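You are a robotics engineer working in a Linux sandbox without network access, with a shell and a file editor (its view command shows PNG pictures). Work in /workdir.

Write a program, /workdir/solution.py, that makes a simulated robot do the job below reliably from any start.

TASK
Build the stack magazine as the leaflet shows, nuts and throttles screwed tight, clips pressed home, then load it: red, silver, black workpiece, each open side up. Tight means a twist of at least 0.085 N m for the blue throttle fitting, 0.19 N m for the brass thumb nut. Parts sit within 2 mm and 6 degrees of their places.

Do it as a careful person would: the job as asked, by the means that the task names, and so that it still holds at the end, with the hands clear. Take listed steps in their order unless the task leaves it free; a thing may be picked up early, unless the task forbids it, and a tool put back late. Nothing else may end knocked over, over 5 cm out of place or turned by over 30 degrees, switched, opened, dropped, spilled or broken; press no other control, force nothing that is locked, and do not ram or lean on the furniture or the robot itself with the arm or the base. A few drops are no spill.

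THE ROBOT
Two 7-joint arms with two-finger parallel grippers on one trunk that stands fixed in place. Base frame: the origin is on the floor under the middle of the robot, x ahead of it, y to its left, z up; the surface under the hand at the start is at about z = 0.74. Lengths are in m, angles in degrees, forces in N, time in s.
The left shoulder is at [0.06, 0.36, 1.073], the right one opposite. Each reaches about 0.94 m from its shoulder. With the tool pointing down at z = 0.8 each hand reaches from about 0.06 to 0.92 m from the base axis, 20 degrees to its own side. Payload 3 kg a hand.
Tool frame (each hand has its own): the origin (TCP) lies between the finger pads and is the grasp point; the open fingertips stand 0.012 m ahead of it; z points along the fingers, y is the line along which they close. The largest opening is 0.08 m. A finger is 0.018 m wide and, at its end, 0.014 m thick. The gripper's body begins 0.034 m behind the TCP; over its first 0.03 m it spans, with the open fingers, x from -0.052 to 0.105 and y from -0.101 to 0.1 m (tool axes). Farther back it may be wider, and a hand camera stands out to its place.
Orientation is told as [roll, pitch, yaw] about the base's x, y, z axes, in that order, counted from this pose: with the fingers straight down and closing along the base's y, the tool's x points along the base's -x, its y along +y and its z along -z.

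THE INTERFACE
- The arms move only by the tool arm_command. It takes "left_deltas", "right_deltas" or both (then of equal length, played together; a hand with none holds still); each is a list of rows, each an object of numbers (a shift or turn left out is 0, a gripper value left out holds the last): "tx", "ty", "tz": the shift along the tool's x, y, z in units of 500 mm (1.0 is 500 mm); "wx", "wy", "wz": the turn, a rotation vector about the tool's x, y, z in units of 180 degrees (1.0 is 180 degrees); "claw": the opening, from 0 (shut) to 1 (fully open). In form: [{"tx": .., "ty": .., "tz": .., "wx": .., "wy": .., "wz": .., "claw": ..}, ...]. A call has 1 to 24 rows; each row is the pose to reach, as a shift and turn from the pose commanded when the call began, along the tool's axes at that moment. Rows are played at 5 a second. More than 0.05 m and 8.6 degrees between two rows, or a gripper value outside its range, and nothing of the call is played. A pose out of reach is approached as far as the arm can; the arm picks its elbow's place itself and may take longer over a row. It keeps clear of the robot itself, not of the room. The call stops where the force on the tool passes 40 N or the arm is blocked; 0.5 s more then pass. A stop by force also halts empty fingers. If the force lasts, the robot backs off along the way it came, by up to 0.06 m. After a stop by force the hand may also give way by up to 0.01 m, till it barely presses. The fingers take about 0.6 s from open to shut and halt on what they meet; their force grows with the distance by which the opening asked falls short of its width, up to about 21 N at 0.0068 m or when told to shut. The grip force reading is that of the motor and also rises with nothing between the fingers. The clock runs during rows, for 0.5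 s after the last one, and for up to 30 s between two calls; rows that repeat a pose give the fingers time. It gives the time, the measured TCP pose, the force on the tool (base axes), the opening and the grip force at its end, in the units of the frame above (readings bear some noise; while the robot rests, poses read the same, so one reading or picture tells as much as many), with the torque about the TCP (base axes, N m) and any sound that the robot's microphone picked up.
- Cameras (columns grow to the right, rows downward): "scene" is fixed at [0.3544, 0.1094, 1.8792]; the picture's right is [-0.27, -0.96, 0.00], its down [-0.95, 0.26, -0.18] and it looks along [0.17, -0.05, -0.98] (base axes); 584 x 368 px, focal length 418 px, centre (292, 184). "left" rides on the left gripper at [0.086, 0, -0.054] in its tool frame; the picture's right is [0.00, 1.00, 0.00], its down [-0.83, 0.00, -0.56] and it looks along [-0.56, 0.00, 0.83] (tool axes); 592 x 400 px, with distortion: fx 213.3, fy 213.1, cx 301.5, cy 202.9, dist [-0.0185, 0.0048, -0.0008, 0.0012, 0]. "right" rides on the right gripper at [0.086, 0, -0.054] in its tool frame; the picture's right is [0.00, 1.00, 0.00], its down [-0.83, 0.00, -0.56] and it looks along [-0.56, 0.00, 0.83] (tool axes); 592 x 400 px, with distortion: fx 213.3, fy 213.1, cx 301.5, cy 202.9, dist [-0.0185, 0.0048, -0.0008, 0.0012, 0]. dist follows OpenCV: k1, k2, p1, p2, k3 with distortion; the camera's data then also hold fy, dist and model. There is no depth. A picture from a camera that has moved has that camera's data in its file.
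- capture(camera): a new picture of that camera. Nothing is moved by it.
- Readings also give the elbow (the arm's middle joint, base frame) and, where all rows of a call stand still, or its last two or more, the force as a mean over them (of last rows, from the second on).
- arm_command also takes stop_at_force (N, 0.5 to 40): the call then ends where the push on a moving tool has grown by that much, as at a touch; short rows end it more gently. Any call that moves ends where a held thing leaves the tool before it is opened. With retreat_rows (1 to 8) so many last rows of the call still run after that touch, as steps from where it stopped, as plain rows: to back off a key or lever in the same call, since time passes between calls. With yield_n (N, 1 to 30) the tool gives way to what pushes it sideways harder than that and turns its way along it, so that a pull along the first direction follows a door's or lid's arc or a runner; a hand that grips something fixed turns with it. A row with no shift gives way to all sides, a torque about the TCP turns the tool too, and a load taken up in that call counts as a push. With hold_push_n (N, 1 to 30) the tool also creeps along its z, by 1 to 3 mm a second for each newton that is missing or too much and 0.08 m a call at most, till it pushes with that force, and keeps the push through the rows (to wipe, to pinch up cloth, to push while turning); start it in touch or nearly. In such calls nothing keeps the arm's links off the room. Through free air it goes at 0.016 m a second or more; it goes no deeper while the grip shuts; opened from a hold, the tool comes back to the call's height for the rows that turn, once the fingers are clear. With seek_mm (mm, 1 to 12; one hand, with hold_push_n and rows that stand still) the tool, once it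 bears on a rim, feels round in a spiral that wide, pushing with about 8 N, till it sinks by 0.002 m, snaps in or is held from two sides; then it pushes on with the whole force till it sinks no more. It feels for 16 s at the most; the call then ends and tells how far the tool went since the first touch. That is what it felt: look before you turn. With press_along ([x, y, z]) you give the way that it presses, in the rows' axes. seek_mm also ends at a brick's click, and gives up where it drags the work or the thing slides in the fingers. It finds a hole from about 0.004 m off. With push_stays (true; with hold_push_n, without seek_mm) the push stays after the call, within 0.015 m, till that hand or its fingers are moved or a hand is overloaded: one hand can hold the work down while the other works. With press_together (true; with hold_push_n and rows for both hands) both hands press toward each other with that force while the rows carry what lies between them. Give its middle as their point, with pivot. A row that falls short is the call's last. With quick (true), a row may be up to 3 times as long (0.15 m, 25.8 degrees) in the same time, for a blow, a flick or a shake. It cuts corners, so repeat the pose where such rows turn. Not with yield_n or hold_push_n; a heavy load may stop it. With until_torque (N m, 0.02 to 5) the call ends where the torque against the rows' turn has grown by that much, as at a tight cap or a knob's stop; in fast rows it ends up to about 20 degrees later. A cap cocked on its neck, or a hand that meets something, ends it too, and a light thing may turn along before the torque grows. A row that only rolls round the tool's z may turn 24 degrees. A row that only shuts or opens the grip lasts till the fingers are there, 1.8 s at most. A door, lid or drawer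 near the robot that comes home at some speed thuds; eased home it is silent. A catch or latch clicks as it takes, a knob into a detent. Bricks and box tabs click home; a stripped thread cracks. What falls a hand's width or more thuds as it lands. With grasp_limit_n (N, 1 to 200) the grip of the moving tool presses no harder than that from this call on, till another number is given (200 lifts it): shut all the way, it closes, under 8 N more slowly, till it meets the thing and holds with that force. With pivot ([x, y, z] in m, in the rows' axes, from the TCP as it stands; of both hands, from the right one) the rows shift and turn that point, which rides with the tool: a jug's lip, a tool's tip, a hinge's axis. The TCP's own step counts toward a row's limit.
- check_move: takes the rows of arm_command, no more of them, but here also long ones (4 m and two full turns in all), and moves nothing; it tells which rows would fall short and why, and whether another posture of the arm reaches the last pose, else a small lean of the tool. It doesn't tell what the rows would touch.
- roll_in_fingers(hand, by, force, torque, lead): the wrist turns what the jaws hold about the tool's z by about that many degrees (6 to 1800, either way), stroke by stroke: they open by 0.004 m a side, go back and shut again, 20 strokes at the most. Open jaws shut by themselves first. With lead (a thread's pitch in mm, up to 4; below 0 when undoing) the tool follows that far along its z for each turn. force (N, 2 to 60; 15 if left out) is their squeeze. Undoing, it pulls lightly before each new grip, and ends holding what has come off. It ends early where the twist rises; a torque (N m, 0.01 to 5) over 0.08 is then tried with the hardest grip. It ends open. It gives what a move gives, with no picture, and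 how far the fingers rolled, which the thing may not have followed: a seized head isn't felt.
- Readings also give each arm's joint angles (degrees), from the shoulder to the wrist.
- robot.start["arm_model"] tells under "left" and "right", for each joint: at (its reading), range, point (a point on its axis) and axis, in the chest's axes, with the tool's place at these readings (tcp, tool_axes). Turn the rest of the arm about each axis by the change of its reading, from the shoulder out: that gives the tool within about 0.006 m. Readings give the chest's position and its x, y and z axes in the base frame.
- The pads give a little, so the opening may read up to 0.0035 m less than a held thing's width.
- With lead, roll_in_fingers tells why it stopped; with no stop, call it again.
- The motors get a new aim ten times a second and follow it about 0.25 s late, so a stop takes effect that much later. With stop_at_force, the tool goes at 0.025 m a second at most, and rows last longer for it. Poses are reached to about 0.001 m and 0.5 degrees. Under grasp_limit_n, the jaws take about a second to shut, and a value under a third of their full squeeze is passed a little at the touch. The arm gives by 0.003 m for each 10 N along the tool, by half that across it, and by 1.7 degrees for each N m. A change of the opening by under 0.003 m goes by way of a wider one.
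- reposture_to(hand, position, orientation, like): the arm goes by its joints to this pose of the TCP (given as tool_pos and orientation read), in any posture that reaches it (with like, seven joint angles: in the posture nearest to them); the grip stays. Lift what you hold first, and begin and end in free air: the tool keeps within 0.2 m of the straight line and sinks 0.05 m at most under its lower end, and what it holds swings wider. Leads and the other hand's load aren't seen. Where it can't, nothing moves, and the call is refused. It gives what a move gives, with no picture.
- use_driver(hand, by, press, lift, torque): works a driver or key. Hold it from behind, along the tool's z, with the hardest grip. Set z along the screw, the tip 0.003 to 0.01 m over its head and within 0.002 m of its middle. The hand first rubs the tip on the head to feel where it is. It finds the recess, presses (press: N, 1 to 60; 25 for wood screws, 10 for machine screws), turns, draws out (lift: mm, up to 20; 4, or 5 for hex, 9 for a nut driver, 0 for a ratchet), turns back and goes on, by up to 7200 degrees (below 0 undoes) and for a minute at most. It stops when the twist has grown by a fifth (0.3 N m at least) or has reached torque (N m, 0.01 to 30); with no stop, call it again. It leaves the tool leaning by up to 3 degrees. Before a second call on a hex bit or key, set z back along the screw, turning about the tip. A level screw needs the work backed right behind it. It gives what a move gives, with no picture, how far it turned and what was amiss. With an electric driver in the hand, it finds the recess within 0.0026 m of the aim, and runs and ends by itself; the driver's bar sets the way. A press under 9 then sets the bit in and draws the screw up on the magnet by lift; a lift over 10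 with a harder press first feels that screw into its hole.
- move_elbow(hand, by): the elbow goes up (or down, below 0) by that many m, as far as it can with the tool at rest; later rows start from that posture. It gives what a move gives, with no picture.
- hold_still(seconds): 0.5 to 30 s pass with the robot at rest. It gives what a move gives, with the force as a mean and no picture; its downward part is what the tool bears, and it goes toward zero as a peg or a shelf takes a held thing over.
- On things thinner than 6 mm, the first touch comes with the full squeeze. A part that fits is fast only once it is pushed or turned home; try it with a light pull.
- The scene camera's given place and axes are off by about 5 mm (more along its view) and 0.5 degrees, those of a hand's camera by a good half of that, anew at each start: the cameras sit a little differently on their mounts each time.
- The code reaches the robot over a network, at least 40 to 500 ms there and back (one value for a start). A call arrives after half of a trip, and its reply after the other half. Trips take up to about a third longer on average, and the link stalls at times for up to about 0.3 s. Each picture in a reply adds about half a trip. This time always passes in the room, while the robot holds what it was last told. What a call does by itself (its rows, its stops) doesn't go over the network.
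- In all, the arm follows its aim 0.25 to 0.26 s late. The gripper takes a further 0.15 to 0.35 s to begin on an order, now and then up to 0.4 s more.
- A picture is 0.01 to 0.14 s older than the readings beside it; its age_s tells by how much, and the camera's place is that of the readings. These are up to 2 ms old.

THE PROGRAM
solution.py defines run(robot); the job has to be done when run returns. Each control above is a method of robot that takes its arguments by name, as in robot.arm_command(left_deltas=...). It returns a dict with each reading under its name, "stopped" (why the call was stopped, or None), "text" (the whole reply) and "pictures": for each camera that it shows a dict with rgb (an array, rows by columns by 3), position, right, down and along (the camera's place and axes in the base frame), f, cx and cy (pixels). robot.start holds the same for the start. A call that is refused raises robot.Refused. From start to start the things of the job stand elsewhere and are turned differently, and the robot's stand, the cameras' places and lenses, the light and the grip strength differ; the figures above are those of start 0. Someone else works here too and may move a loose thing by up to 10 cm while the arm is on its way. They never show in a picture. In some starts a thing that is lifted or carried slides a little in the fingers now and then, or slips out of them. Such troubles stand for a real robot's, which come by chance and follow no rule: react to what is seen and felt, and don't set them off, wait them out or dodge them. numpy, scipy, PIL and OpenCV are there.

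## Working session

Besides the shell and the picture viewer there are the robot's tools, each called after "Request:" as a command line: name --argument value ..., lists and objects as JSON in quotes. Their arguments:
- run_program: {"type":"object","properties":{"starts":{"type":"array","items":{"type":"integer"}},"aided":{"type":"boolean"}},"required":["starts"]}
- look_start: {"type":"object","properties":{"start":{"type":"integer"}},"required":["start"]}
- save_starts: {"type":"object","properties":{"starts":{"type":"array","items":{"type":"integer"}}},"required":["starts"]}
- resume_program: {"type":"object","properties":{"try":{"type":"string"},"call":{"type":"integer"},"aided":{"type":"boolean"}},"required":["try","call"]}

Start 0 reads:
time: 0.0
left_tool_pos: [0.5244, 0.3629, 1.0263]
left_orientation: [0.0, 0.0, 0.0]
left_ft_force: [-0.2, -0.4, -0.1]
left_moment: [0.0, 0.02, -0.01]
left_finger_gap: 0.0803
left_finger_force: 0.0
left_joint angles: [-1.2, -11.1, 0.9, 138.1, 0.2, 52.9, -0.5]
left_elbow: [0.0828, 0.3583, 1.3967]
right_tool_pos: [0.5869, -0.1836, 1.0667]
right_orientation: [0.0, 0.0, 0.0]
right_ft_force: [0.4, -0.3, 0.0]
right_moment: [-0.01, -0.01, 0.01]
right_finger_gap: 0.0803
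right_finger_force: 0.0
right_joint angles: [14.1, 1.6, 4.4, 117.2, -0.1, 61.2, 18.6]
right_elbow: [0.1463, -0.3298, 1.3865]
chest position: [-0.0, -0.0001, 1.0731]
chest axes: [[1.0, 0.0004, 0.0], [-0.0004, 1.0, 0.0], [0.0, 0.0, 1.0]]
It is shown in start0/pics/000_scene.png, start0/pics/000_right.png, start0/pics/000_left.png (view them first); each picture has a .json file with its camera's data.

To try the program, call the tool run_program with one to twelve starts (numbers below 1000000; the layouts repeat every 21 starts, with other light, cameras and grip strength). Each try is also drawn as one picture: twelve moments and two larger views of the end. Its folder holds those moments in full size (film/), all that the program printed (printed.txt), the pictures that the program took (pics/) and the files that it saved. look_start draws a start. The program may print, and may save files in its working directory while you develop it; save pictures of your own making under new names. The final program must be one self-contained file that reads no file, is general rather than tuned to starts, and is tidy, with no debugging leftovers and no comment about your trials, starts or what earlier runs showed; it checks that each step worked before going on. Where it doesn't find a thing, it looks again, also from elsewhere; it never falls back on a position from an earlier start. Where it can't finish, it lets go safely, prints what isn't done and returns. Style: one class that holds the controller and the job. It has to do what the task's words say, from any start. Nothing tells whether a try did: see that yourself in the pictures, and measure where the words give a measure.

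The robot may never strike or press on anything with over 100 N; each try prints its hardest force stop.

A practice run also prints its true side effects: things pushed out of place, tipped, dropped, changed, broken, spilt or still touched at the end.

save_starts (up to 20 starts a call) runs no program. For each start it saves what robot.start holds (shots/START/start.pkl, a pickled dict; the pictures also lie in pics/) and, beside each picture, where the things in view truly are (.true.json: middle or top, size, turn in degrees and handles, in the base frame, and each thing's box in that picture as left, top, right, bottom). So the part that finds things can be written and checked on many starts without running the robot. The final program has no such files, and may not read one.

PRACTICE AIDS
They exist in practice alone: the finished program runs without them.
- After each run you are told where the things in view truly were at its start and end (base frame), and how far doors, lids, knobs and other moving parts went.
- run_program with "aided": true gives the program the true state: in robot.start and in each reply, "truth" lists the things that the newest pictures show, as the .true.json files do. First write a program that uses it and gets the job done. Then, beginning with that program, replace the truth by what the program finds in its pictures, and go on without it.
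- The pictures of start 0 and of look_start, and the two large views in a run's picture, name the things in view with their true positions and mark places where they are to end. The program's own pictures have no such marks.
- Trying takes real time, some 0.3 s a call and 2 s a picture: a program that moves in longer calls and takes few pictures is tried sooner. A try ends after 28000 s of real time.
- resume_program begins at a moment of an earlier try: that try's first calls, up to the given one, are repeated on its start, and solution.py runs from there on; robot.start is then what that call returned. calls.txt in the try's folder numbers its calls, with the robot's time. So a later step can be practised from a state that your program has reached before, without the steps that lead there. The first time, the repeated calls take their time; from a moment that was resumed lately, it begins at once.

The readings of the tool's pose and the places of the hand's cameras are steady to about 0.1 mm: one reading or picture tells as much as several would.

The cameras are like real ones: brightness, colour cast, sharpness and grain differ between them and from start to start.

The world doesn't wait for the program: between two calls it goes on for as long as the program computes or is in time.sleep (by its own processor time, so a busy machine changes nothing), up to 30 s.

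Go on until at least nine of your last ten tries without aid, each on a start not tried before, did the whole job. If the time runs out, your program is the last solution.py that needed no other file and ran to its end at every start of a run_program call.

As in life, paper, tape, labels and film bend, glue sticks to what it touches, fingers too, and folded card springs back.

```bash
cd /workdir; ls -laR . | head -60; nproc; free -g; python3 -c "import numpy, scipy, cv2, PIL; print(numpy.__version__, scipy.__version__, cv2.__version__, PIL.__version__)"; python3 --version; pip list 2>/dev/null
```

```text
.:
total 16
drwxr-xr-x  4 agent agent 4096 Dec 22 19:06 .
drwxr-xr-x 22 root  root  4096 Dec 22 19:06 ..
drwxr-xr-x  2 agent agent 4096 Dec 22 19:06 pics
drwxr-xr-x  3 agent agent 4096 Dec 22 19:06 start0

./pics:
total 8
drwxr-xr-x 2 agent agent 4096 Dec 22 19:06 .
drwxr-xr-x 4 agent agent 4096 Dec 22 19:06 ..

./start0:
total 12
drwxr-xr-x 3 agent agent 4096 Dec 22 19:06 .
drwxr-xr-x 4 agent agent 4096 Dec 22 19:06 ..
drwxr-xr-x 2 agent agent 4096 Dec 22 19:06 pics

./start0/pics:
total 896
drwxr-xr-x 2 agent agent   4096 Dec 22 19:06 .
drwxr-xr-x 3 agent agent   4096 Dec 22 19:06 ..
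-rw-r--r-- 1 agent agent    274 Jan  1  1970 000_left.json
-rw-r--r-- 1 agent agent 272556 Jan  1  1970 000_left.png
-rw-r--r-- 1 agent agent    273 Jan  1  1970 000_right.json
-rw-r--r-- 1 agent agent 312930 Jan  1  1970 000_right.png
-rw-r--r-- 1 agent agent    199 Jan  1  1970 000_scene.json
-rw-r--r-- 1 agent agent 305079 Jan  1  1970 000_scene.png
2
               total        used        free      shared  buff/cache   available
Mem:               3           0           3           0           0           3
Swap:              0           0           0
2.3.5 1.16.1 4.12.0 12.3.0
Python 3.13.15
```

View /workdir/start0/pics/000_scene.png

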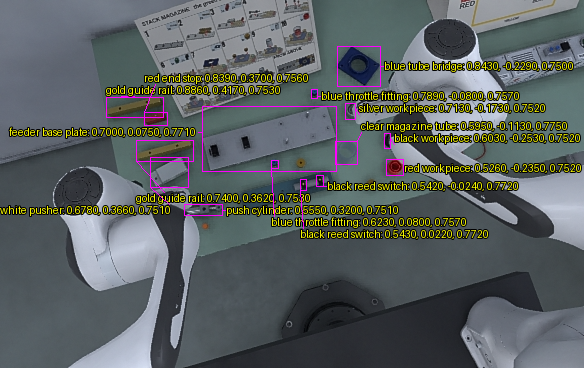

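View /workdir/start0/pics/000_right.png

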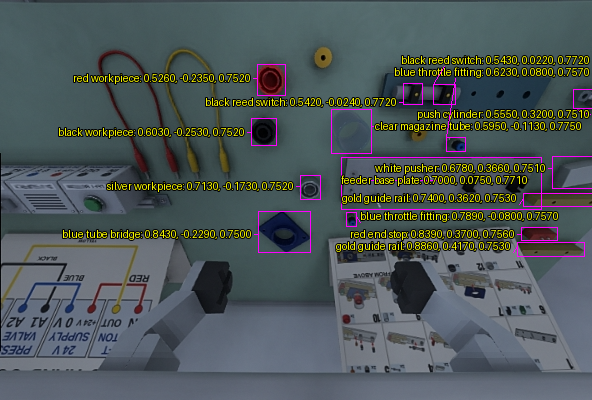

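View /workdir/start0/pics/000_left.png

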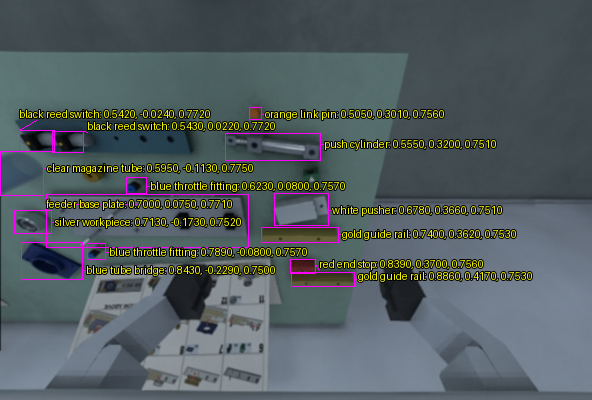

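Request:
save_starts --starts '[0,1,2,3,4,5,6,7,8,9,10,11,12,13,14,15,16,17,18,19]'

```text
shots/0: start.pkl, pics/000_scene.true.json, pics/000_right.true.json, pics/000_left.true.json
shots/1: start.pkl, pics/000_scene.true.json, pics/000_right.true.json, pics/000_left.true.json
shots/2: start.pkl, pics/000_scene.true.json, pics/000_right.true.json, pics/000_left.true.json
shots/3: start.pkl, pics/000_scene.true.json, pics/000_right.true.json, pics/000_left.true.json
shots/4: start.pkl, pics/000_scene.true.json, pics/000_right.true.json, pics/000_left.true.json
shots/5: start.pkl, pics/000_scene.true.json, pics/000_right.true.json, pics/000_left.true.json
shots/6: start.pkl, pics/000_scene.true.json, pics/000_right.true.json, pics/000_left.true.json
shots/7: start.pkl, pics/000_scene.true.json, pics/000_right.true.json, pics/000_left.true.json
shots/8: start.pkl, pics/000_scene.true.json, pics/000_right.true.json, pics/000_left.true.json
shots/9: start.pkl, pics/000_scene.true.json, pics/000_right.true.json, pics/000_left.true.json
shots/10: start.pkl, pics/000_scene.true.json, pics/000_right.true.json, pics/000_left.true.json
shots/11: start.pkl, pics/000_scene.true.json, pics/000_right.true.json, pics/000_left.true.json
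shots/12: start.pkl, pics/000_scene.true.json, pics/000_right.true.json, pics/000_left.true.json
shots/13: start.pkl, pics/000_scene.true.json, pics/000_right.true.json, pics/000_left.true.json
shots/14: start.pkl, pics/000_scene.true.json, pics/000_right.true.json, pics/000_left.true.json
shots/15: start.pkl, pics/000_scene.true.json, pics/000_right.true.json, pics/000_left.true.json
shots/16: start.pkl, pics/000_scene.true.json, pics/000_right.true.json, pics/000_left.true.json
shots/17: start.pkl, pics/000_scene.true.json, pics/000_right.true.json, pics/000_left.true.json
shots/18: start.pkl, pics/000_scene.true.json, pics/000_right.true.json, pics/000_left.true.json
shots/19: start.pkl, pics/000_scene.true.json, pics/000_right.true.json, pics/000_left.true.json
```

```bash
cd /workdir; cat start0/pics/*.json; ls -R shots | head -30
```

```text
{"position": [0.4378, 0.3627, 1.0798], "right": [-0.0009, 1.0, 0.0002], "down": [0.8275, 0.0006, 0.5616], "along": [0.5616, 0.0007, -0.8275], "f": 213.3, "cx": 301.5, "cy": 202.9, "fy": 213.1, "dist": [-0.0185, 0.0048, -0.0008, 0.0012, 0], "model": "radial", "age_s": 0.089}{"position": [0.501, -0.1827, 1.1204], "right": [-0.0013, 1.0, 0.0001], "down": [0.8274, 0.001, 0.5615], "along": [0.5615, 0.0008, -0.8274], "f": 213.3, "cx": 301.5, "cy": 202.9, "fy": 213.1, "dist": [-0.0185, 0.0048, -0.0008, 0.0012, 0], "model": "radial", "age_s": 0.106}{"position": [0.3544, 0.1094, 1.8792], "right": [-0.2662, -0.9639, 0.0], "down": [-0.9479, 0.2618, -0.1814], "along": [0.1748, -0.0483, -0.9834], "f": 418.4, "cx": 292.0, "cy": 184.0, "age_s": 0.077}shots:
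0
1
10
11
12
13
14
15
16
17
18
19
2
3
4
5
6
7
8
9

shots/0:
pics
start.pkl

shots/0/pics:
000_left.json
000_left.png
000_left.true.json
```

```bash
cd /workdir; cat shots/0/pics/000_scene.true.json; echo; python3 -c "
import pickle
s=pickle.load(open('shots/0/start.pkl','rb'))
for k,v in s.items():
    if k=='pictures':
        for c,p in v.items(): print(c,{a:(b if a!='rgb' else b.shape) for a,b in p.items()})
    else: print(k,v)
"
mkdir -p v; python3 -c "
import cv2
for c in ['scene','left','right']:
    im=cv2.imread(f'shots/0/pics/000_{c}.png'); cv2.imwrite(f'v/{c}.png',cv2.resize(im,None,fx=3,fy=3,interpolation=cv2.INTER_CUBIC))
"
```

```text
{"time_s": 0.0, "things": [{"name": "feeder base plate", "centre": [0.7, 0.075, 0.771], "size": [0.36, 0.096, 0.061], "yaw": -90.0, "tilt": 0, "foot_top_z": [0.74, 0.801], "box": [202, 106, 336, 171]}, {"name": "gold guide rail", "centre": [0.74, 0.362, 0.753], "size": [0.15, 0.016, 0.027], "yaw": -90.0, "tilt": 0, "foot_top_z": [0.74, 0.767], "box": [136, 140, 193, 161]}, {"name": "gold guide rail", "centre": [0.886, 0.417, 0.753], "size": [0.15, 0.016, 0.027], "yaw": 89.0, "tilt": 0, "foot_top_z": [0.74, 0.767], "box": [106, 97, 163, 117]}, {"name": "white pusher", "centre": [0.678, 0.366, 0.751], "size": [0.096, 0.041, 0.022], "yaw": -77.0, "tilt": 0, "foot_top_z": [0.74, 0.762], "box": [150, 157, 188, 187]}, {"name": "orange link pin", "centre": [0.505, 0.301, 0.756], "size": [0.014, 0.014, 0.032], "yaw": -92.0, "tilt": 0, "foot_top_z": [0.74, 0.772]}, {"name": "red end stop", "centre": [0.839, 0.37, 0.756], "size": [0.018, 0.056, 0.031], "yaw": -179.0, "tilt": 0, "foot_top_z": [0.74, 0.771], "box": [144, 112, 167, 125]}, {"name": "blue tube bridge", "centre": [0.843, -0.229, 0.75], "size": [0.102, 0.078, 0.02], "yaw": 39.0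, "tilt": 0, "foot_top_z": [0.74, 0.76], "box": [337, 46, 380, 86]}, {"name": "clear magazine tube", "centre": [0.595, -0.113, 0.775], "size": [0.05, 0.05, 0.07], "yaw": 138.0, "tilt": 0, "foot_top_z": [0.74, 0.81], "box": [335, 141, 357, 164]}, {"name": "red workpiece", "centre": [0.526, -0.235, 0.752], "size": [0.04, 0.04, 0.025], "yaw": 150.0, "tilt": 0, "foot_top_z": [0.74, 0.765], "box": [386, 159, 403, 175]}, {"name": "silver workpiece", "centre": [0.713, -0.173, 0.752], "size": [0.04, 0.04, 0.025], "yaw": 11.0, "tilt": 0, "foot_top_z": [0.74, 0.765], "box": [345, 103, 355, 119]}, {"name": "black workpiece", "centre": [0.603, -0.253, 0.752], "size": [0.04, 0.04, 0.025], "yaw": -51.0, "tilt": 0, "foot_top_z": [0.74, 0.765], "box": [384, 133, 390, 148]}, {"name": "push cylinder", "centre": [0.555, 0.32, 0.751], "size": [0.145, 0.022, 0.022], "yaw": -97.0, "tilt": 0, "foot_top_z": [0.74, 0.762], "box": [184, 204, 222, 215]}, {"name": "blue throttle fitting", "centre": [0.789, -0.08, 0.757], "size": [0.018, 0.018, 0.035], "yaw": 171.0, "tilt": 0, "foot_top_z": [0.74, 0.775], "box": [311, 89, 317, 98]}, {"name": "blue throttle fitting", "centre": [0.623, 0.08, 0.757], "size": [0.018, 0.018, 0.035], "yaw": 8.0, "tilt": 0, "foot_top_z": [0.74, 0.775], "box": [271, 160, 278, 168]}, {"name": "black reed switch", "centre": [0.543, 0.022, 0.772], "size": [0.012, 0.024, 0.023], "yaw": -91.0, "tilt": 0, "foot_top_z": [0.761, 0.784], "box": [300, 179, 306, 190]}, {"name": "black reed switch", "centre": [0.542, -0.024, 0.772], "size": [0.012, 0.024, 0.023], "yaw": -91.0, "tilt": 0, "foot_top_z": [0.761, 0.784], "box": [316, 175, 323, 186]}]}
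stopped None
text time: 0.0
left_tool_pos: [0.5244, 0.3629, 1.0263]
left_orientation: [0.0, 0.0, 0.0]
left_ft_force: [-0.2, -0.4, -0.1]
left_moment: [0.0, 0.02, -0.01]
left_finger_gap: 0.0803
left_finger_force: 0.0
left_joint angles: [-1.2, -11.1, 0.9, 138.1, 0.2, 52.9, -0.5]
left_elbow: [0.0828, 0.3583, 1.3967]
right_tool_pos: [0.5869, -0.1836, 1.0667]
right_orientation: [0.0, 0.0, 0.0]
right_ft_force: [0.4, -0.3, 0.0]
right_moment: [-0.01, -0.01, 0.01]
right_finger_gap: 0.0803
right_finger_force: 0.0
right_joint angles: [14.1, 1.6, 4.4, 117.2, -0.1, 61.2, 18.6]
right_elbow: [0.1463, -0.3298, 1.3865]
chest position: [-0.0, -0.0001, 1.0731]
chest axes: [[1.0, 0.0004, 0.0], [-0.0004, 1.0, 0.0], [0.0, 0.0, 1.0]]
time 0.0
left_tool_pos [0.5244, 0.3629, 1.0263]
left_orientation [0.0, 0.0, 0.0]
left_ft_force [-0.2, -0.4, -0.1]
left_moment [0.0, 0.02, -0.01]
left_finger_gap 0.0803
left_finger_force 0.0
left_joint angles [-1.2, -11.1, 0.9, 138.1, 0.2, 52.9, -0.5]
left_elbow [0.0828, 0.3583, 1.3967]
right_tool_pos [0.5869, -0.1836, 1.0667]
right_orientation [0.0, 0.0, 0.0]
right_ft_force [0.4, -0.3, 0.0]
right_moment [-0.01, -0.01, 0.01]
right_finger_gap 0.0803
right_finger_force 0.0
right_joint angles [14.1, 1.6, 4.4, 117.2, -0.1, 61.2, 18.6]
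right_elbow [0.1463, -0.3298, 1.3865]
chest position [-0.0, -0.0001, 1.0731]
chest axes [[1.0, 0.0004, 0.0], [-0.0004, 1.0, 0.0], [0.0, 0.0, 1.0]]
scene {'position': array([0.3544, 0.1094, 1.8792]), 'right': array([-0.2662, -0.9639,  0.    ]), 'down': array([-0.9479,  0.2618, -0.1814]), 'along': array([ 0.1748, -0.0483, -0.9834]), 'f': 418.4, 'cx': 292.0, 'cy': 184.0, 'age_s': 0.077, 'rgb': (368, 584, 3)}
right {'position': array([ 0.501 , -0.1827,  1.1204]), 'right': array([-1.3e-03,  1.0e+00,  1.0e-04]), 'down': array([0.8274, 0.001 , 0.5615]), 'along': array([ 5.615e-01,  8.000e-04, -8.274e-01]), 'f': 213.3, 'cx': 301.5, 'cy': 202.9, 'fy': 213.1, 'dist': array([-0.0185,  0.0048, -0.0008,  0.0012,  0.    ]), 'model': 'radial', 'age_s': 0.106, 'rgb': (400, 592, 3)}
left {'position': array([0.4378, 0.3627, 1.0798]), 'right': array([-9.e-04,  1.e+00,  2.e-04]), 'down': array([8.275e-01, 6.000e-04, 5.616e-01]), 'along': array([ 5.616e-01,  7.000e-04, -8.275e-01]), 'f': 213.3, 'cx': 301.5, 'cy': 202.9, 'fy': 213.1, 'dist': array([-0.0185,  0.0048, -0.0008,  0.0012,  0.    ]), 'model': 'radial', 'age_s': 0.089, 'rgb': (400, 592, 3)}
arm_model {'left': {'at': [-1.24, -11.06, 0.92, 138.12, 0.22, 52.94, -0.45], 'range': [[-164.0, 164.0], [-99.0, 99.0], [-164.0, 164.0], [6.0, 174.0], [-164.0, 164.0], [-33.0, 179.0], [-209.0, 119.0]], 'point': [[0.06, 0.36, 0.0], [0.06, 0.36, 0.0], [-0.0006, 0.3587, 0.3101], [0.0804, 0.3591, 0.326], [0.4365, 0.3617, 0.1603], [0.4365, 0.3617, 0.1603], [0.5245, 0.3624, 0.0533]], 'axis': [[0.0, 0.0, -1.0], [-0.0216, 0.9998, 0.0], [0.1918, 0.0041, -0.9814], [-0.0059, 1.0, 0.0031], [-0.7979, -0.0065, 0.6027], [-0.0082, 1.0, 0.0], [0.0001, 0.0, 1.0]], 'slides': [False, False, False, False, False, False, False], 'tcp': [0.5245, 0.3625, -0.0467], 'tool_axes':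 [[-1.0, -0.0003, 0.0001], [-0.0003, 1.0, 0.0], [-0.0001, 0.0, -1.0]]}, 'right': {'at': [14.13, 1.6, 4.43, 117.22, -0.14, 61.18, 18.61], 'range': [[-164.0, 164.0], [-99.0, 99.0], [-164.0, 164.0], [6.0, 174.0], [-164.0, 164.0], [-33.0, 179.0], [-209.0, 119.0]], 'point': [[0.06, -0.36, 0.0], [0.06, -0.36, 0.0], [0.0686, -0.3578, 0.3159], [0.1467, -0.3316, 0.3136], [0.5033, -0.2116, 0.2008], [0.5033, -0.2116, 0.2008], [0.5867, -0.1835, 0.0938]], 'axis': [[0.0, 0.0, 1.0], [-0.2442, 0.9697, 0.0], [0.0271, 0.0068, 0.9996], [-0.3183, 0.948, 0.0022], [0.8303, 0.2799, -0.482], [-0.3194, 0.9476, 0.0], [0.0, 0.0, -1.0]], 'slides': [False, False, False, False, False, False, False], 'tcp': [0.5867, -0.1835, -0.0062], 'tool_axes': [[-1.0, -0.0003, 0.0], [-0.0003, 1.0, 0.0], [0.0, 0.0, -1.0]]}}
```

View /workdir/v/scene.png

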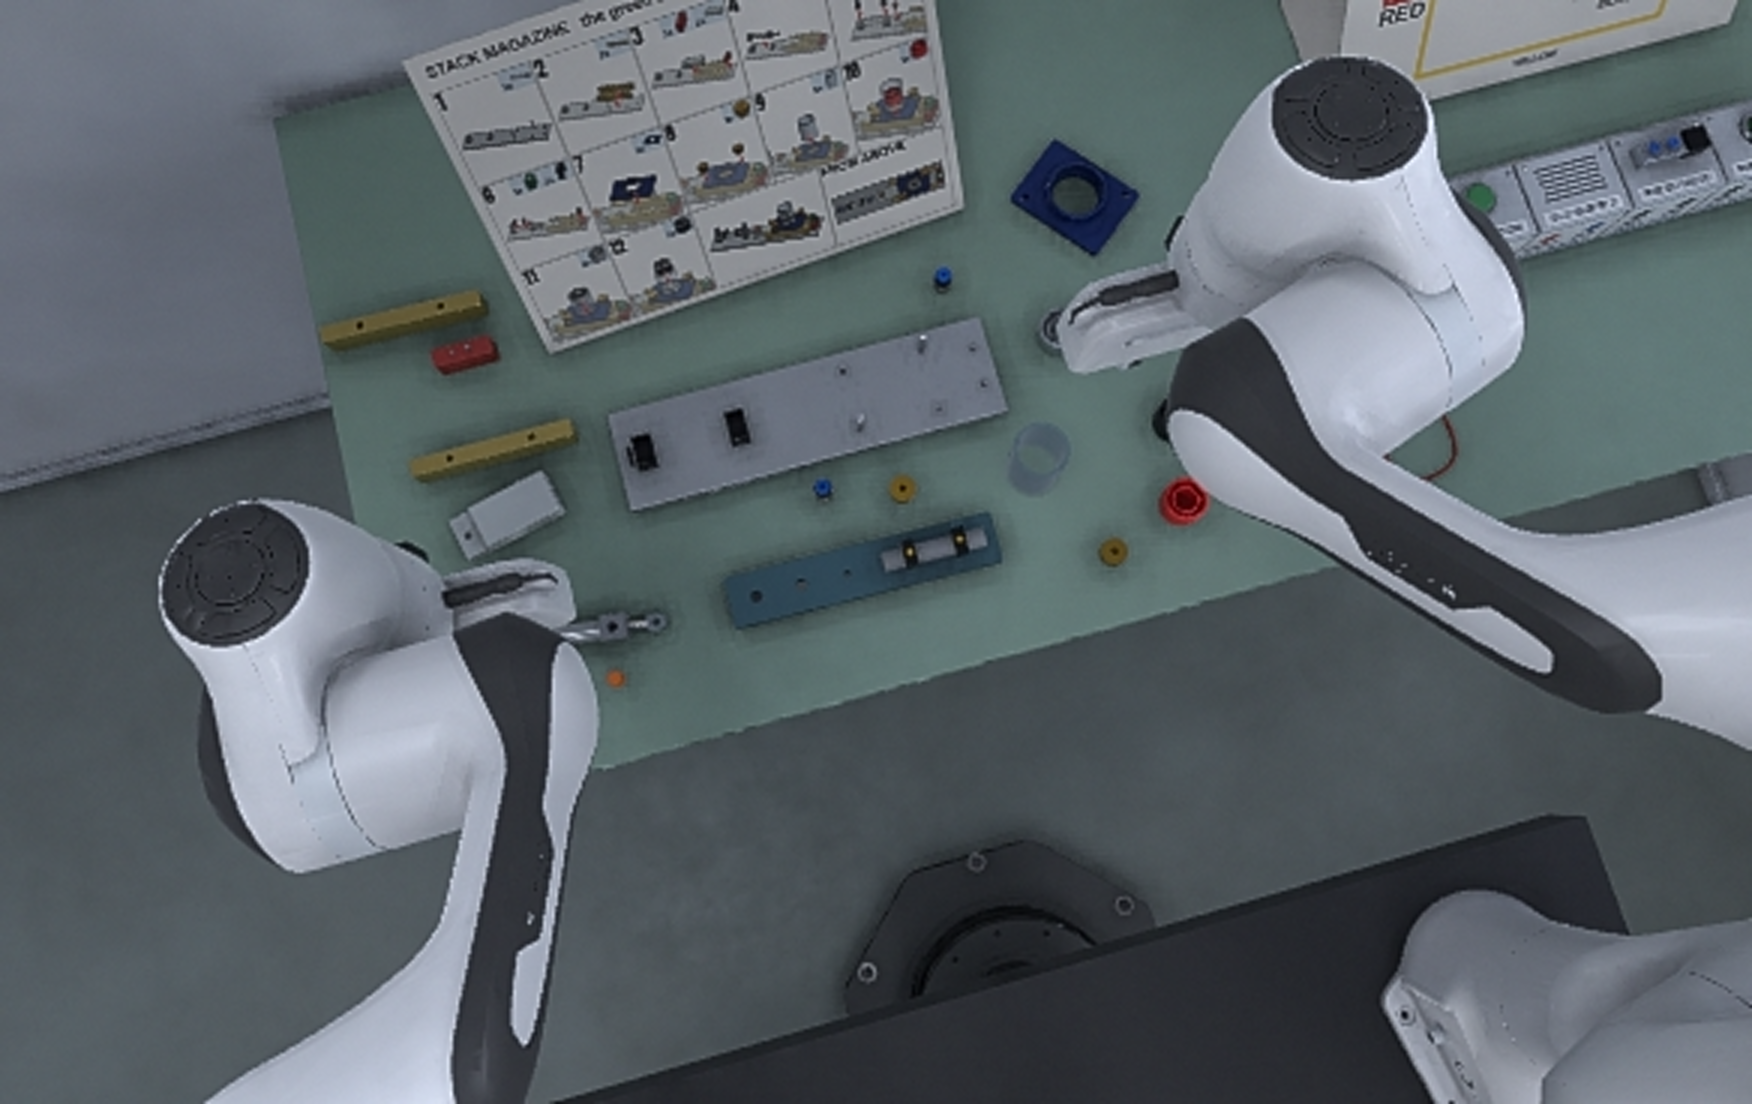

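View /workdir/v/right.png

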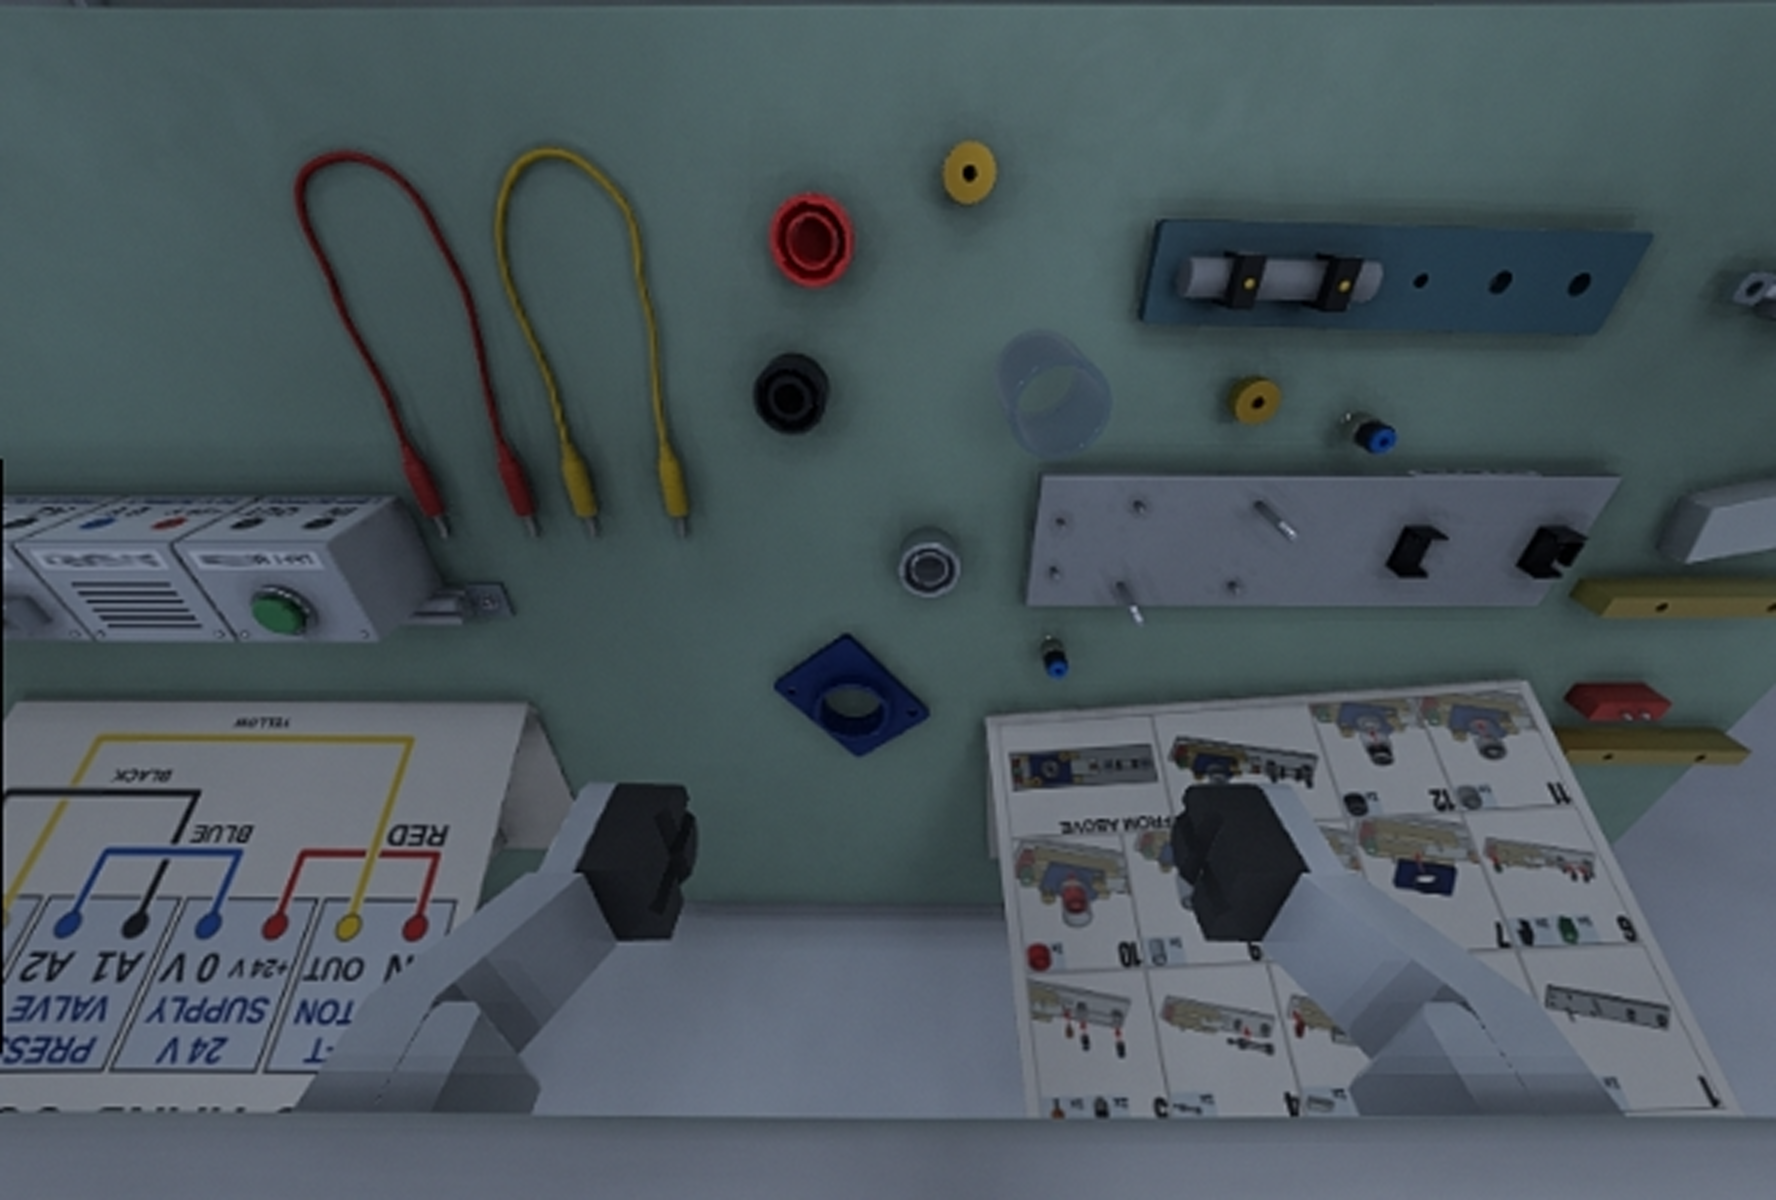

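```bash
cd /workdir; python3 -c "
import cv2, numpy as np
for k in range(2):
    ims=[cv2.imread(f'shots/{i}/pics/000_scene.png') for i in range(k*9+1,k*9+10)]
    cv2.imwrite(f'v/m{k}.png',np.vstack([np.hstack(ims[r*3:r*3+3]) for r in range(3)]))
"
python3 - <<'E'
import json,pickle
for i in range(20):
    d={}
    print('START',i)
    s=pickle.load(open(f'/workdir/shots/{i}/start.pkl','rb'))
    print(' L',s['left_tool_pos'],s['left_orientation'],'R',s['right_tool_pos'],s['right_orientation'],s['chest position'])
    t=json.load(open(f'/workdir/shots/{i}/pics/000_scene.true.json'))['things']
    if i<6:
      for x in t: print('   ',x['name'],x['centre'],x['size'],x['yaw'],x['tilt'],x['foot_top_z'],[k for k in x if k not in('name','centre','size','yaw','tilt','foot_top_z','box')])
E
```

```text
START 0
 L [0.5244, 0.3629, 1.0263] [0.0, 0.0, 0.0] R [0.5869, -0.1836, 1.0667] [0.0, 0.0, 0.0] [-0.0, -0.0001, 1.0731]
    feeder base plate [0.7, 0.075, 0.771] [0.36, 0.096, 0.061] -90.0 0 [0.74, 0.801] []
    gold guide rail [0.74, 0.362, 0.753] [0.15, 0.016, 0.027] -90.0 0 [0.74, 0.767] []
    gold guide rail [0.886, 0.417, 0.753] [0.15, 0.016, 0.027] 89.0 0 [0.74, 0.767] []
    white pusher [0.678, 0.366, 0.751] [0.096, 0.041, 0.022] -77.0 0 [0.74, 0.762] []
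    orange link pin [0.505, 0.301, 0.756] [0.014, 0.014, 0.032] -92.0 0 [0.74, 0.772] []
    red end stop [0.839, 0.37, 0.756] [0.018, 0.056, 0.031] -179.0 0 [0.74, 0.771] []
    blue tube bridge [0.843, -0.229, 0.75] [0.102, 0.078, 0.02] 39.0 0 [0.74, 0.76] []
    clear magazine tube [0.595, -0.113, 0.775] [0.05, 0.05, 0.07] 138.0 0 [0.74, 0.81] []
    red workpiece [0.526, -0.235, 0.752] [0.04, 0.04, 0.025] 150.0 0 [0.74, 0.765] []
    silver workpiece [0.713, -0.173, 0.752] [0.04, 0.04, 0.025] 11.0 0 [0.74, 0.765] []
    black workpiece [0.603, -0.253, 0.752] [0.04, 0.04, 0.025] -51.0 0 [0.74, 0.765] []
    push cylinder [0.555, 0.32, 0.751] [0.145, 0.022, 0.022] -97.0 0 [0.74, 0.762] []
    blue throttle fitting [0.789, -0.08, 0.757] [0.018, 0.018, 0.035] 171.0 0 [0.74, 0.775] []
    blue throttle fitting [0.623, 0.08, 0.757] [0.018, 0.018, 0.035] 8.0 0 [0.74, 0.775] []
    black reed switch [0.543, 0.022, 0.772] [0.012, 0.024, 0.023] -91.0 0 [0.761, 0.784] []
    black reed switch [0.542, -0.024, 0.772] [0.012, 0.024, 0.023] -91.0 0 [0.761, 0.784] []
START 1
 L [0.5173, 0.1696, 1.065] [0.0, 0.0, 0.0] R [0.5028, -0.2364, 1.0135] [0.0, 0.0, 0.0] [0.0001, 0.0001, 1.073]
    feeder base plate [0.67, 0.041, 0.771] [0.36, 0.096, 0.061] -91.0 0 [0.74, 0.801] []
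    gold guide rail [0.883, 0.305, 0.753] [0.15, 0.016, 0.027] -11.0 0 [0.74, 0.767] []
    gold guide rail [0.439, 0.279, 0.753] [0.15, 0.016, 0.027] -101.0 0 [0.74, 0.767] []
    white pusher [0.649, 0.369, 0.751] [0.096, 0.041, 0.022] 24.0 0 [0.74, 0.762] []
    orange link pin [0.755, 0.137, 0.756] [0.014, 0.014, 0.032] -103.0 0 [0.74, 0.772] []
    red end stop [0.744, 0.319, 0.756] [0.018, 0.056, 0.031] 130.0 0 [0.74, 0.771] []
    blue tube bridge [0.72, -0.25, 0.75] [0.102, 0.078, 0.02] -90.0 0 [0.74, 0.76] []
    clear magazine tube [0.598, -0.197, 0.775] [0.05, 0.05, 0.07] 1.0 0 [0.74, 0.81] []
    red workpiece [0.721, -0.402, 0.752] [0.04, 0.04, 0.025] 114.0 0 [0.74, 0.765] []
    silver workpiece [0.443, -0.259, 0.752] [0.04, 0.04, 0.025] 83.0 0 [0.74, 0.765] []
    black workpiece [0.571, -0.133, 0.752] [0.04, 0.04, 0.025] -178.0 0 [0.74, 0.765] []
    push cylinder [0.561, 0.34, 0.751] [0.145, 0.022, 0.022] -93.0 0 [0.74, 0.762] []
    blue throttle fitting [0.588, -0.079, 0.757] [0.018, 0.018, 0.035] -112.0 0 [0.74, 0.775] []
    blue throttle fitting [0.43, 0.004, 0.757] [0.018, 0.018, 0.035] -101.0 0 [0.74, 0.775] []
    black reed switch [0.485, 0.0, 0.772] [0.012, 0.024, 0.023] -88.0 0 [0.761, 0.784] []
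    black reed switch [0.487, -0.046, 0.772] [0.012, 0.024, 0.023] -88.0 0 [0.761, 0.784] []
START 2
 L [0.4948, 0.1649, 1.0365] [0.0, 0.0, 0.0] R [0.4912, -0.2235, 0.979] [0.0, 0.0, 0.0] [0.0001, 0.0, 1.0731]
    feeder base plate [0.7, -0.075, 0.771] [0.36, 0.096, 0.061] -90.0 0 [0.74, 0.801] []
    gold guide rail [0.695, 0.293, 0.753] [0.15, 0.016, 0.027] 2.0 0 [0.74, 0.767] []
    gold guide rail [0.931, 0.197, 0.753] [0.15, 0.016, 0.027] 21.0 0 [0.74, 0.767] []
    white pusher [0.62, 0.184, 0.751] [0.096, 0.041, 0.022] -138.0 0 [0.74, 0.762] []
    orange link pin [0.617, -0.072, 0.756] [0.014, 0.014, 0.032] 56.0 0 [0.74, 0.772] []
    red end stop [0.553, 0.086, 0.756] [0.018, 0.056, 0.031] -97.0 0 [0.74, 0.771] []
    blue tube bridge [0.851, -0.395, 0.75] [0.102, 0.078, 0.02] -39.0 0 [0.74, 0.76] []
    clear magazine tube [0.618, -0.422, 0.775] [0.05, 0.05, 0.07] 51.0 0 [0.74, 0.81] []
    red workpiece [0.483, -0.112, 0.752] [0.04, 0.04, 0.025] -115.0 0 [0.74, 0.765] []
    silver workpiece [0.652, -0.315, 0.752] [0.04, 0.04, 0.025] 46.0 0 [0.74, 0.765] []
    black workpiece [0.746, -0.346, 0.752] [0.04, 0.04, 0.025] -105.0 0 [0.74, 0.765] []
    push cylinder [0.536, 0.221, 0.751] [0.145, 0.022, 0.022] -87.0 0 [0.74, 0.762] []
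    blue throttle fitting [0.462, 0.209, 0.757] [0.018, 0.018, 0.035] 95.0 0 [0.74, 0.775] []
    blue throttle fitting [0.618, -0.027, 0.757] [0.018, 0.018, 0.035] -111.0 0 [0.74, 0.775] []
    black reed switch [0.559, -0.124, 0.772] [0.012, 0.024, 0.023] -90.0 0 [0.761, 0.784] []
    black reed switch [0.559, -0.17, 0.772] [0.012, 0.024, 0.023] -90.0 0 [0.761, 0.784] []
START 3
 L [0.5463, 0.2299, 1.0244] [0.0, 0.0, 0.0] R [0.4875, -0.2766, 1.0086] [0.0, 0.0, 0.0] [-0.0001, -0.0001, 1.073]
    feeder base plate [0.788, -0.019, 0.771] [0.36, 0.096, 0.061] -83.0 0 [0.74, 0.801] []
    gold guide rail [0.671, 0.371, 0.753] [0.15, 0.016, 0.027] -2.0 0 [0.74, 0.767] []
    gold guide rail [0.89, 0.321, 0.753] [0.15, 0.016, 0.027] -2.0 0 [0.74, 0.767] []
    white pusher [0.631, 0.245, 0.751] [0.096, 0.041, 0.022] -72.0 0 [0.74, 0.762] []
    orange link pin [0.681, -0.019, 0.756] [0.014, 0.014, 0.032] 48.0 0 [0.74, 0.772] []
    red end stop [0.669, 0.137, 0.756] [0.018, 0.056, 0.031] -139.0 0 [0.74, 0.771] []
    blue tube bridge [0.778, -0.316, 0.75] [0.102, 0.078, 0.02] 11.0 0 [0.74, 0.76] []
    clear magazine tube [0.657, -0.243, 0.775] [0.05, 0.05, 0.07] -51.0 0 [0.74, 0.81] []
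    red workpiece [0.933, -0.393, 0.752] [0.04, 0.04, 0.025] 115.0 0 [0.74, 0.765] []
    silver workpiece [0.655, -0.359, 0.752] [0.04, 0.04, 0.025] 72.0 0 [0.74, 0.765] []
    black workpiece [0.573, -0.299, 0.752] [0.04, 0.04, 0.025] -56.0 0 [0.74, 0.765] []
    push cylinder [0.526, 0.094, 0.751] [0.145, 0.022, 0.022] -83.0 0 [0.74, 0.762] []
    blue throttle fitting [0.682, 0.041, 0.757] [0.018, 0.018, 0.035] 132.0 0 [0.74, 0.775] []
    blue throttle fitting [0.688, 0.08, 0.757] [0.018, 0.018, 0.035] -83.0 0 [0.74, 0.775] []
    black reed switch [0.595, -0.067, 0.772] [0.012, 0.024, 0.023] -90.0 0 [0.761, 0.784] []
    black reed switch [0.595, -0.113, 0.772] [0.012, 0.024, 0.023] -90.0 0 [0.761, 0.784] []
START 4
 L [0.4848, 0.2143, 1.023] [0.0, 0.0, 0.0] R [0.5768, -0.1858, 1.0077] [0.0, 0.0, 0.0] [0.0, -0.0001, 1.0731]
    feeder base plate [0.768, -0.006, 0.771] [0.36, 0.096, 0.061] -90.0 0 [0.74, 0.801] []
    gold guide rail [0.893, 0.284, 0.753] [0.15, 0.016, 0.027] -86.0 0 [0.74, 0.767] []
    gold guide rail [0.785, 0.292, 0.753] [0.15, 0.016, 0.027] -76.0 0 [0.74, 0.767] []
    white pusher [0.647, 0.169, 0.751] [0.096, 0.041, 0.022] 175.0 0 [0.74, 0.762] []
    orange link pin [0.682, -0.166, 0.756] [0.014, 0.014, 0.032] 129.0 0 [0.74, 0.772] []
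    red end stop [0.684, 0.041, 0.756] [0.018, 0.056, 0.031] 17.0 0 [0.74, 0.771] []
    blue tube bridge [0.896, -0.379, 0.75] [0.102, 0.078, 0.02] 24.0 0 [0.74, 0.76] []
    clear magazine tube [0.711, -0.259, 0.775] [0.05, 0.05, 0.07] -173.0 0 [0.74, 0.81] []
    red workpiece [0.608, -0.238, 0.752] [0.04, 0.04, 0.025] 97.0 0 [0.74, 0.765] []
    silver workpiece [0.77, -0.351, 0.752] [0.04, 0.04, 0.025] -39.0 0 [0.74, 0.765] []
    black workpiece [0.669, -0.371, 0.752] [0.04, 0.04, 0.025] 173.0 0 [0.74, 0.765] []
    push cylinder [0.523, 0.113, 0.751] [0.145, 0.022, 0.022] -86.0 0 [0.74, 0.762] []
    blue throttle fitting [0.607, 0.226, 0.757] [0.018, 0.018, 0.035] -113.0 0 [0.74, 0.775] []
    blue throttle fitting [0.641, 0.109, 0.757] [0.018, 0.018, 0.035] -4.0 0 [0.74, 0.775] []
    black reed switch [0.589, -0.072, 0.772] [0.012, 0.024, 0.023] -90.0 0 [0.761, 0.784] []
    black reed switch [0.589, -0.118, 0.772] [0.012, 0.024, 0.023] -90.0 0 [0.761, 0.784] []
START 5
 L [0.5619, 0.237, 0.988] [0.0, 0.0, 0.0] R [0.5453, -0.23, 0.9981] [0.0, 0.0, 0.0] [-0.0, -0.0002, 1.0731]
    feeder base plate [0.707, 0.034, 0.771] [0.36, 0.096, 0.061] -89.0 0 [0.74, 0.801] []
    gold guide rail [0.693, 0.405, 0.753] [0.15, 0.016, 0.027] 2.0 0 [0.74, 0.767] []
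    gold guide rail [0.923, 0.315, 0.753] [0.15, 0.016, 0.027] 163.0 0 [0.74, 0.767] []
    white pusher [0.55, 0.335, 0.751] [0.096, 0.041, 0.022] 106.0 0 [0.74, 0.762] []
    orange link pin [0.591, 0.153, 0.756] [0.014, 0.014, 0.032] 127.0 0 [0.74, 0.772] []
    red end stop [0.703, 0.314, 0.756] [0.018, 0.056, 0.031] -3.0 0 [0.74, 0.771] []
    blue tube bridge [0.762, -0.216, 0.75] [0.102, 0.078, 0.02] -92.0 0 [0.74, 0.76] []
    clear magazine tube [0.698, -0.317, 0.775] [0.05, 0.05, 0.07] -78.0 0 [0.74, 0.81] []
    red workpiece [0.585, -0.153, 0.752] [0.04, 0.04, 0.025] -158.0 0 [0.74, 0.765] []
    silver workpiece [0.799, -0.324, 0.752] [0.04, 0.04, 0.025] 81.0 0 [0.74, 0.765] []
    black workpiece [0.546, -0.224, 0.752] [0.04, 0.04, 0.025] 81.0 0 [0.74, 0.765] []
    push cylinder [0.618, 0.276, 0.751] [0.145, 0.022, 0.022] -97.0 0 [0.74, 0.762] []
    blue throttle fitting [0.58, 0.047, 0.757] [0.018, 0.018, 0.035] 111.0 0 [0.74, 0.775] []
    blue throttle fitting [0.802, 0.312, 0.757] [0.018, 0.018, 0.035] 72.0 0 [0.74, 0.775] []
    black reed switch [0.527, 0.005, 0.772] [0.012, 0.024, 0.023] -90.0 0 [0.761, 0.784] []
    black reed switch [0.527, -0.041, 0.772] [0.012, 0.024, 0.023] -90.0 0 [0.761, 0.784] []
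START 6
 L [0.5907, 0.201, 1.0601] [0.0, 0.0, 0.0] R [0.4969, -0.2613, 0.9956] [0.0, 0.0, 0.0] [0.0001, -0.0, 1.073]
START 7
 L [0.5134, 0.165, 1.0067] [0.0, 0.0, 0.0] R [0.4673, -0.3151, 1.0667] [0.0, 0.0, 0.0] [0.0001, -0.0001, 1.0731]
START 8
 L [0.5314, 0.2724, 1.0061] [0.0, 0.0, 0.0] R [0.546, -0.2909, 1.047] [0.0, 0.0, 0.0] [0.0, 0.0, 1.0731]
START 9
 L [0.5133, 0.1909, 1.0782] [0.0, 0.0, 0.0] R [0.6098, -0.2218, 1.0239] [0.0, 0.0, 0.0] [0.0001, 0.0, 1.073]
START 10
 L [0.6612, 0.186, 0.9796] [0.0, 0.0, 0.0] R [0.4704, -0.25, 0.9997] [0.0, 0.0, 0.0] [-0.0002, -0.0002, 1.0729]
START 11
 L [0.5284, 0.2517, 1.0336] [0.0, 0.0, 0.0] R [0.5747, -0.1783, 1.0555] [0.0, 0.0, 0.0] [0.0, 0.0, 1.073]
START 12
 L [0.567, 0.3986, 0.9939] [0.0, 0.0, 0.0] R [0.6164, -0.1067, 1.0823] [0.0, 0.0, 0.0] [-0.0, 0.0001, 1.0728]
START 13
 L [0.518, 0.2858, 1.0323] [0.0, 0.0, 0.0] R [0.5523, -0.1571, 1.0569] [0.0, 0.0, 0.0] [0.0, 0.0001, 1.073]
START 14
 L [0.6074, 0.2868, 1.0793] [0.0, 0.0, 0.0] R [0.5602, -0.1527, 1.0699] [0.0, 0.0, 0.0] [0.0001, -0.0001, 1.073]
START 15
 L [0.5233, 0.2341, 1.0827] [0.0, 0.0, 0.0] R [0.6281, -0.2063, 1.033] [0.0, 0.0, 0.0] [0.0001, -0.0001, 1.073]
START 16
 L [0.5135, 0.0985, 1.0205] [0.0, 0.0, 0.0] R [0.5476, -0.3674, 1.0353] [0.0, 0.0, 0.0] [0.0002, -0.0001, 1.0729]
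START 17
 L [0.6504, 0.1929, 1.0667] [0.0, 0.0, 0.0] R [0.5059, -0.2447, 1.0194] [0.0, 0.0, 0.0] [0.0, -0.0002, 1.0729]
START 18
 L [0.4802, 0.0697, 1.01] [0.0, 0.0, 0.0] R [0.4305, -0.3058, 0.9874] [0.0, 0.0, 0.0] [0.0, -0.0001, 1.0731]
START 19
 L [0.6082, 0.2324, 1.0715] [0.0, 0.0, 0.0] R [0.6352, -0.1819, 1.0204] [0.0, 0.0, 0.0] [0.0, 0.0, 1.0731]
```

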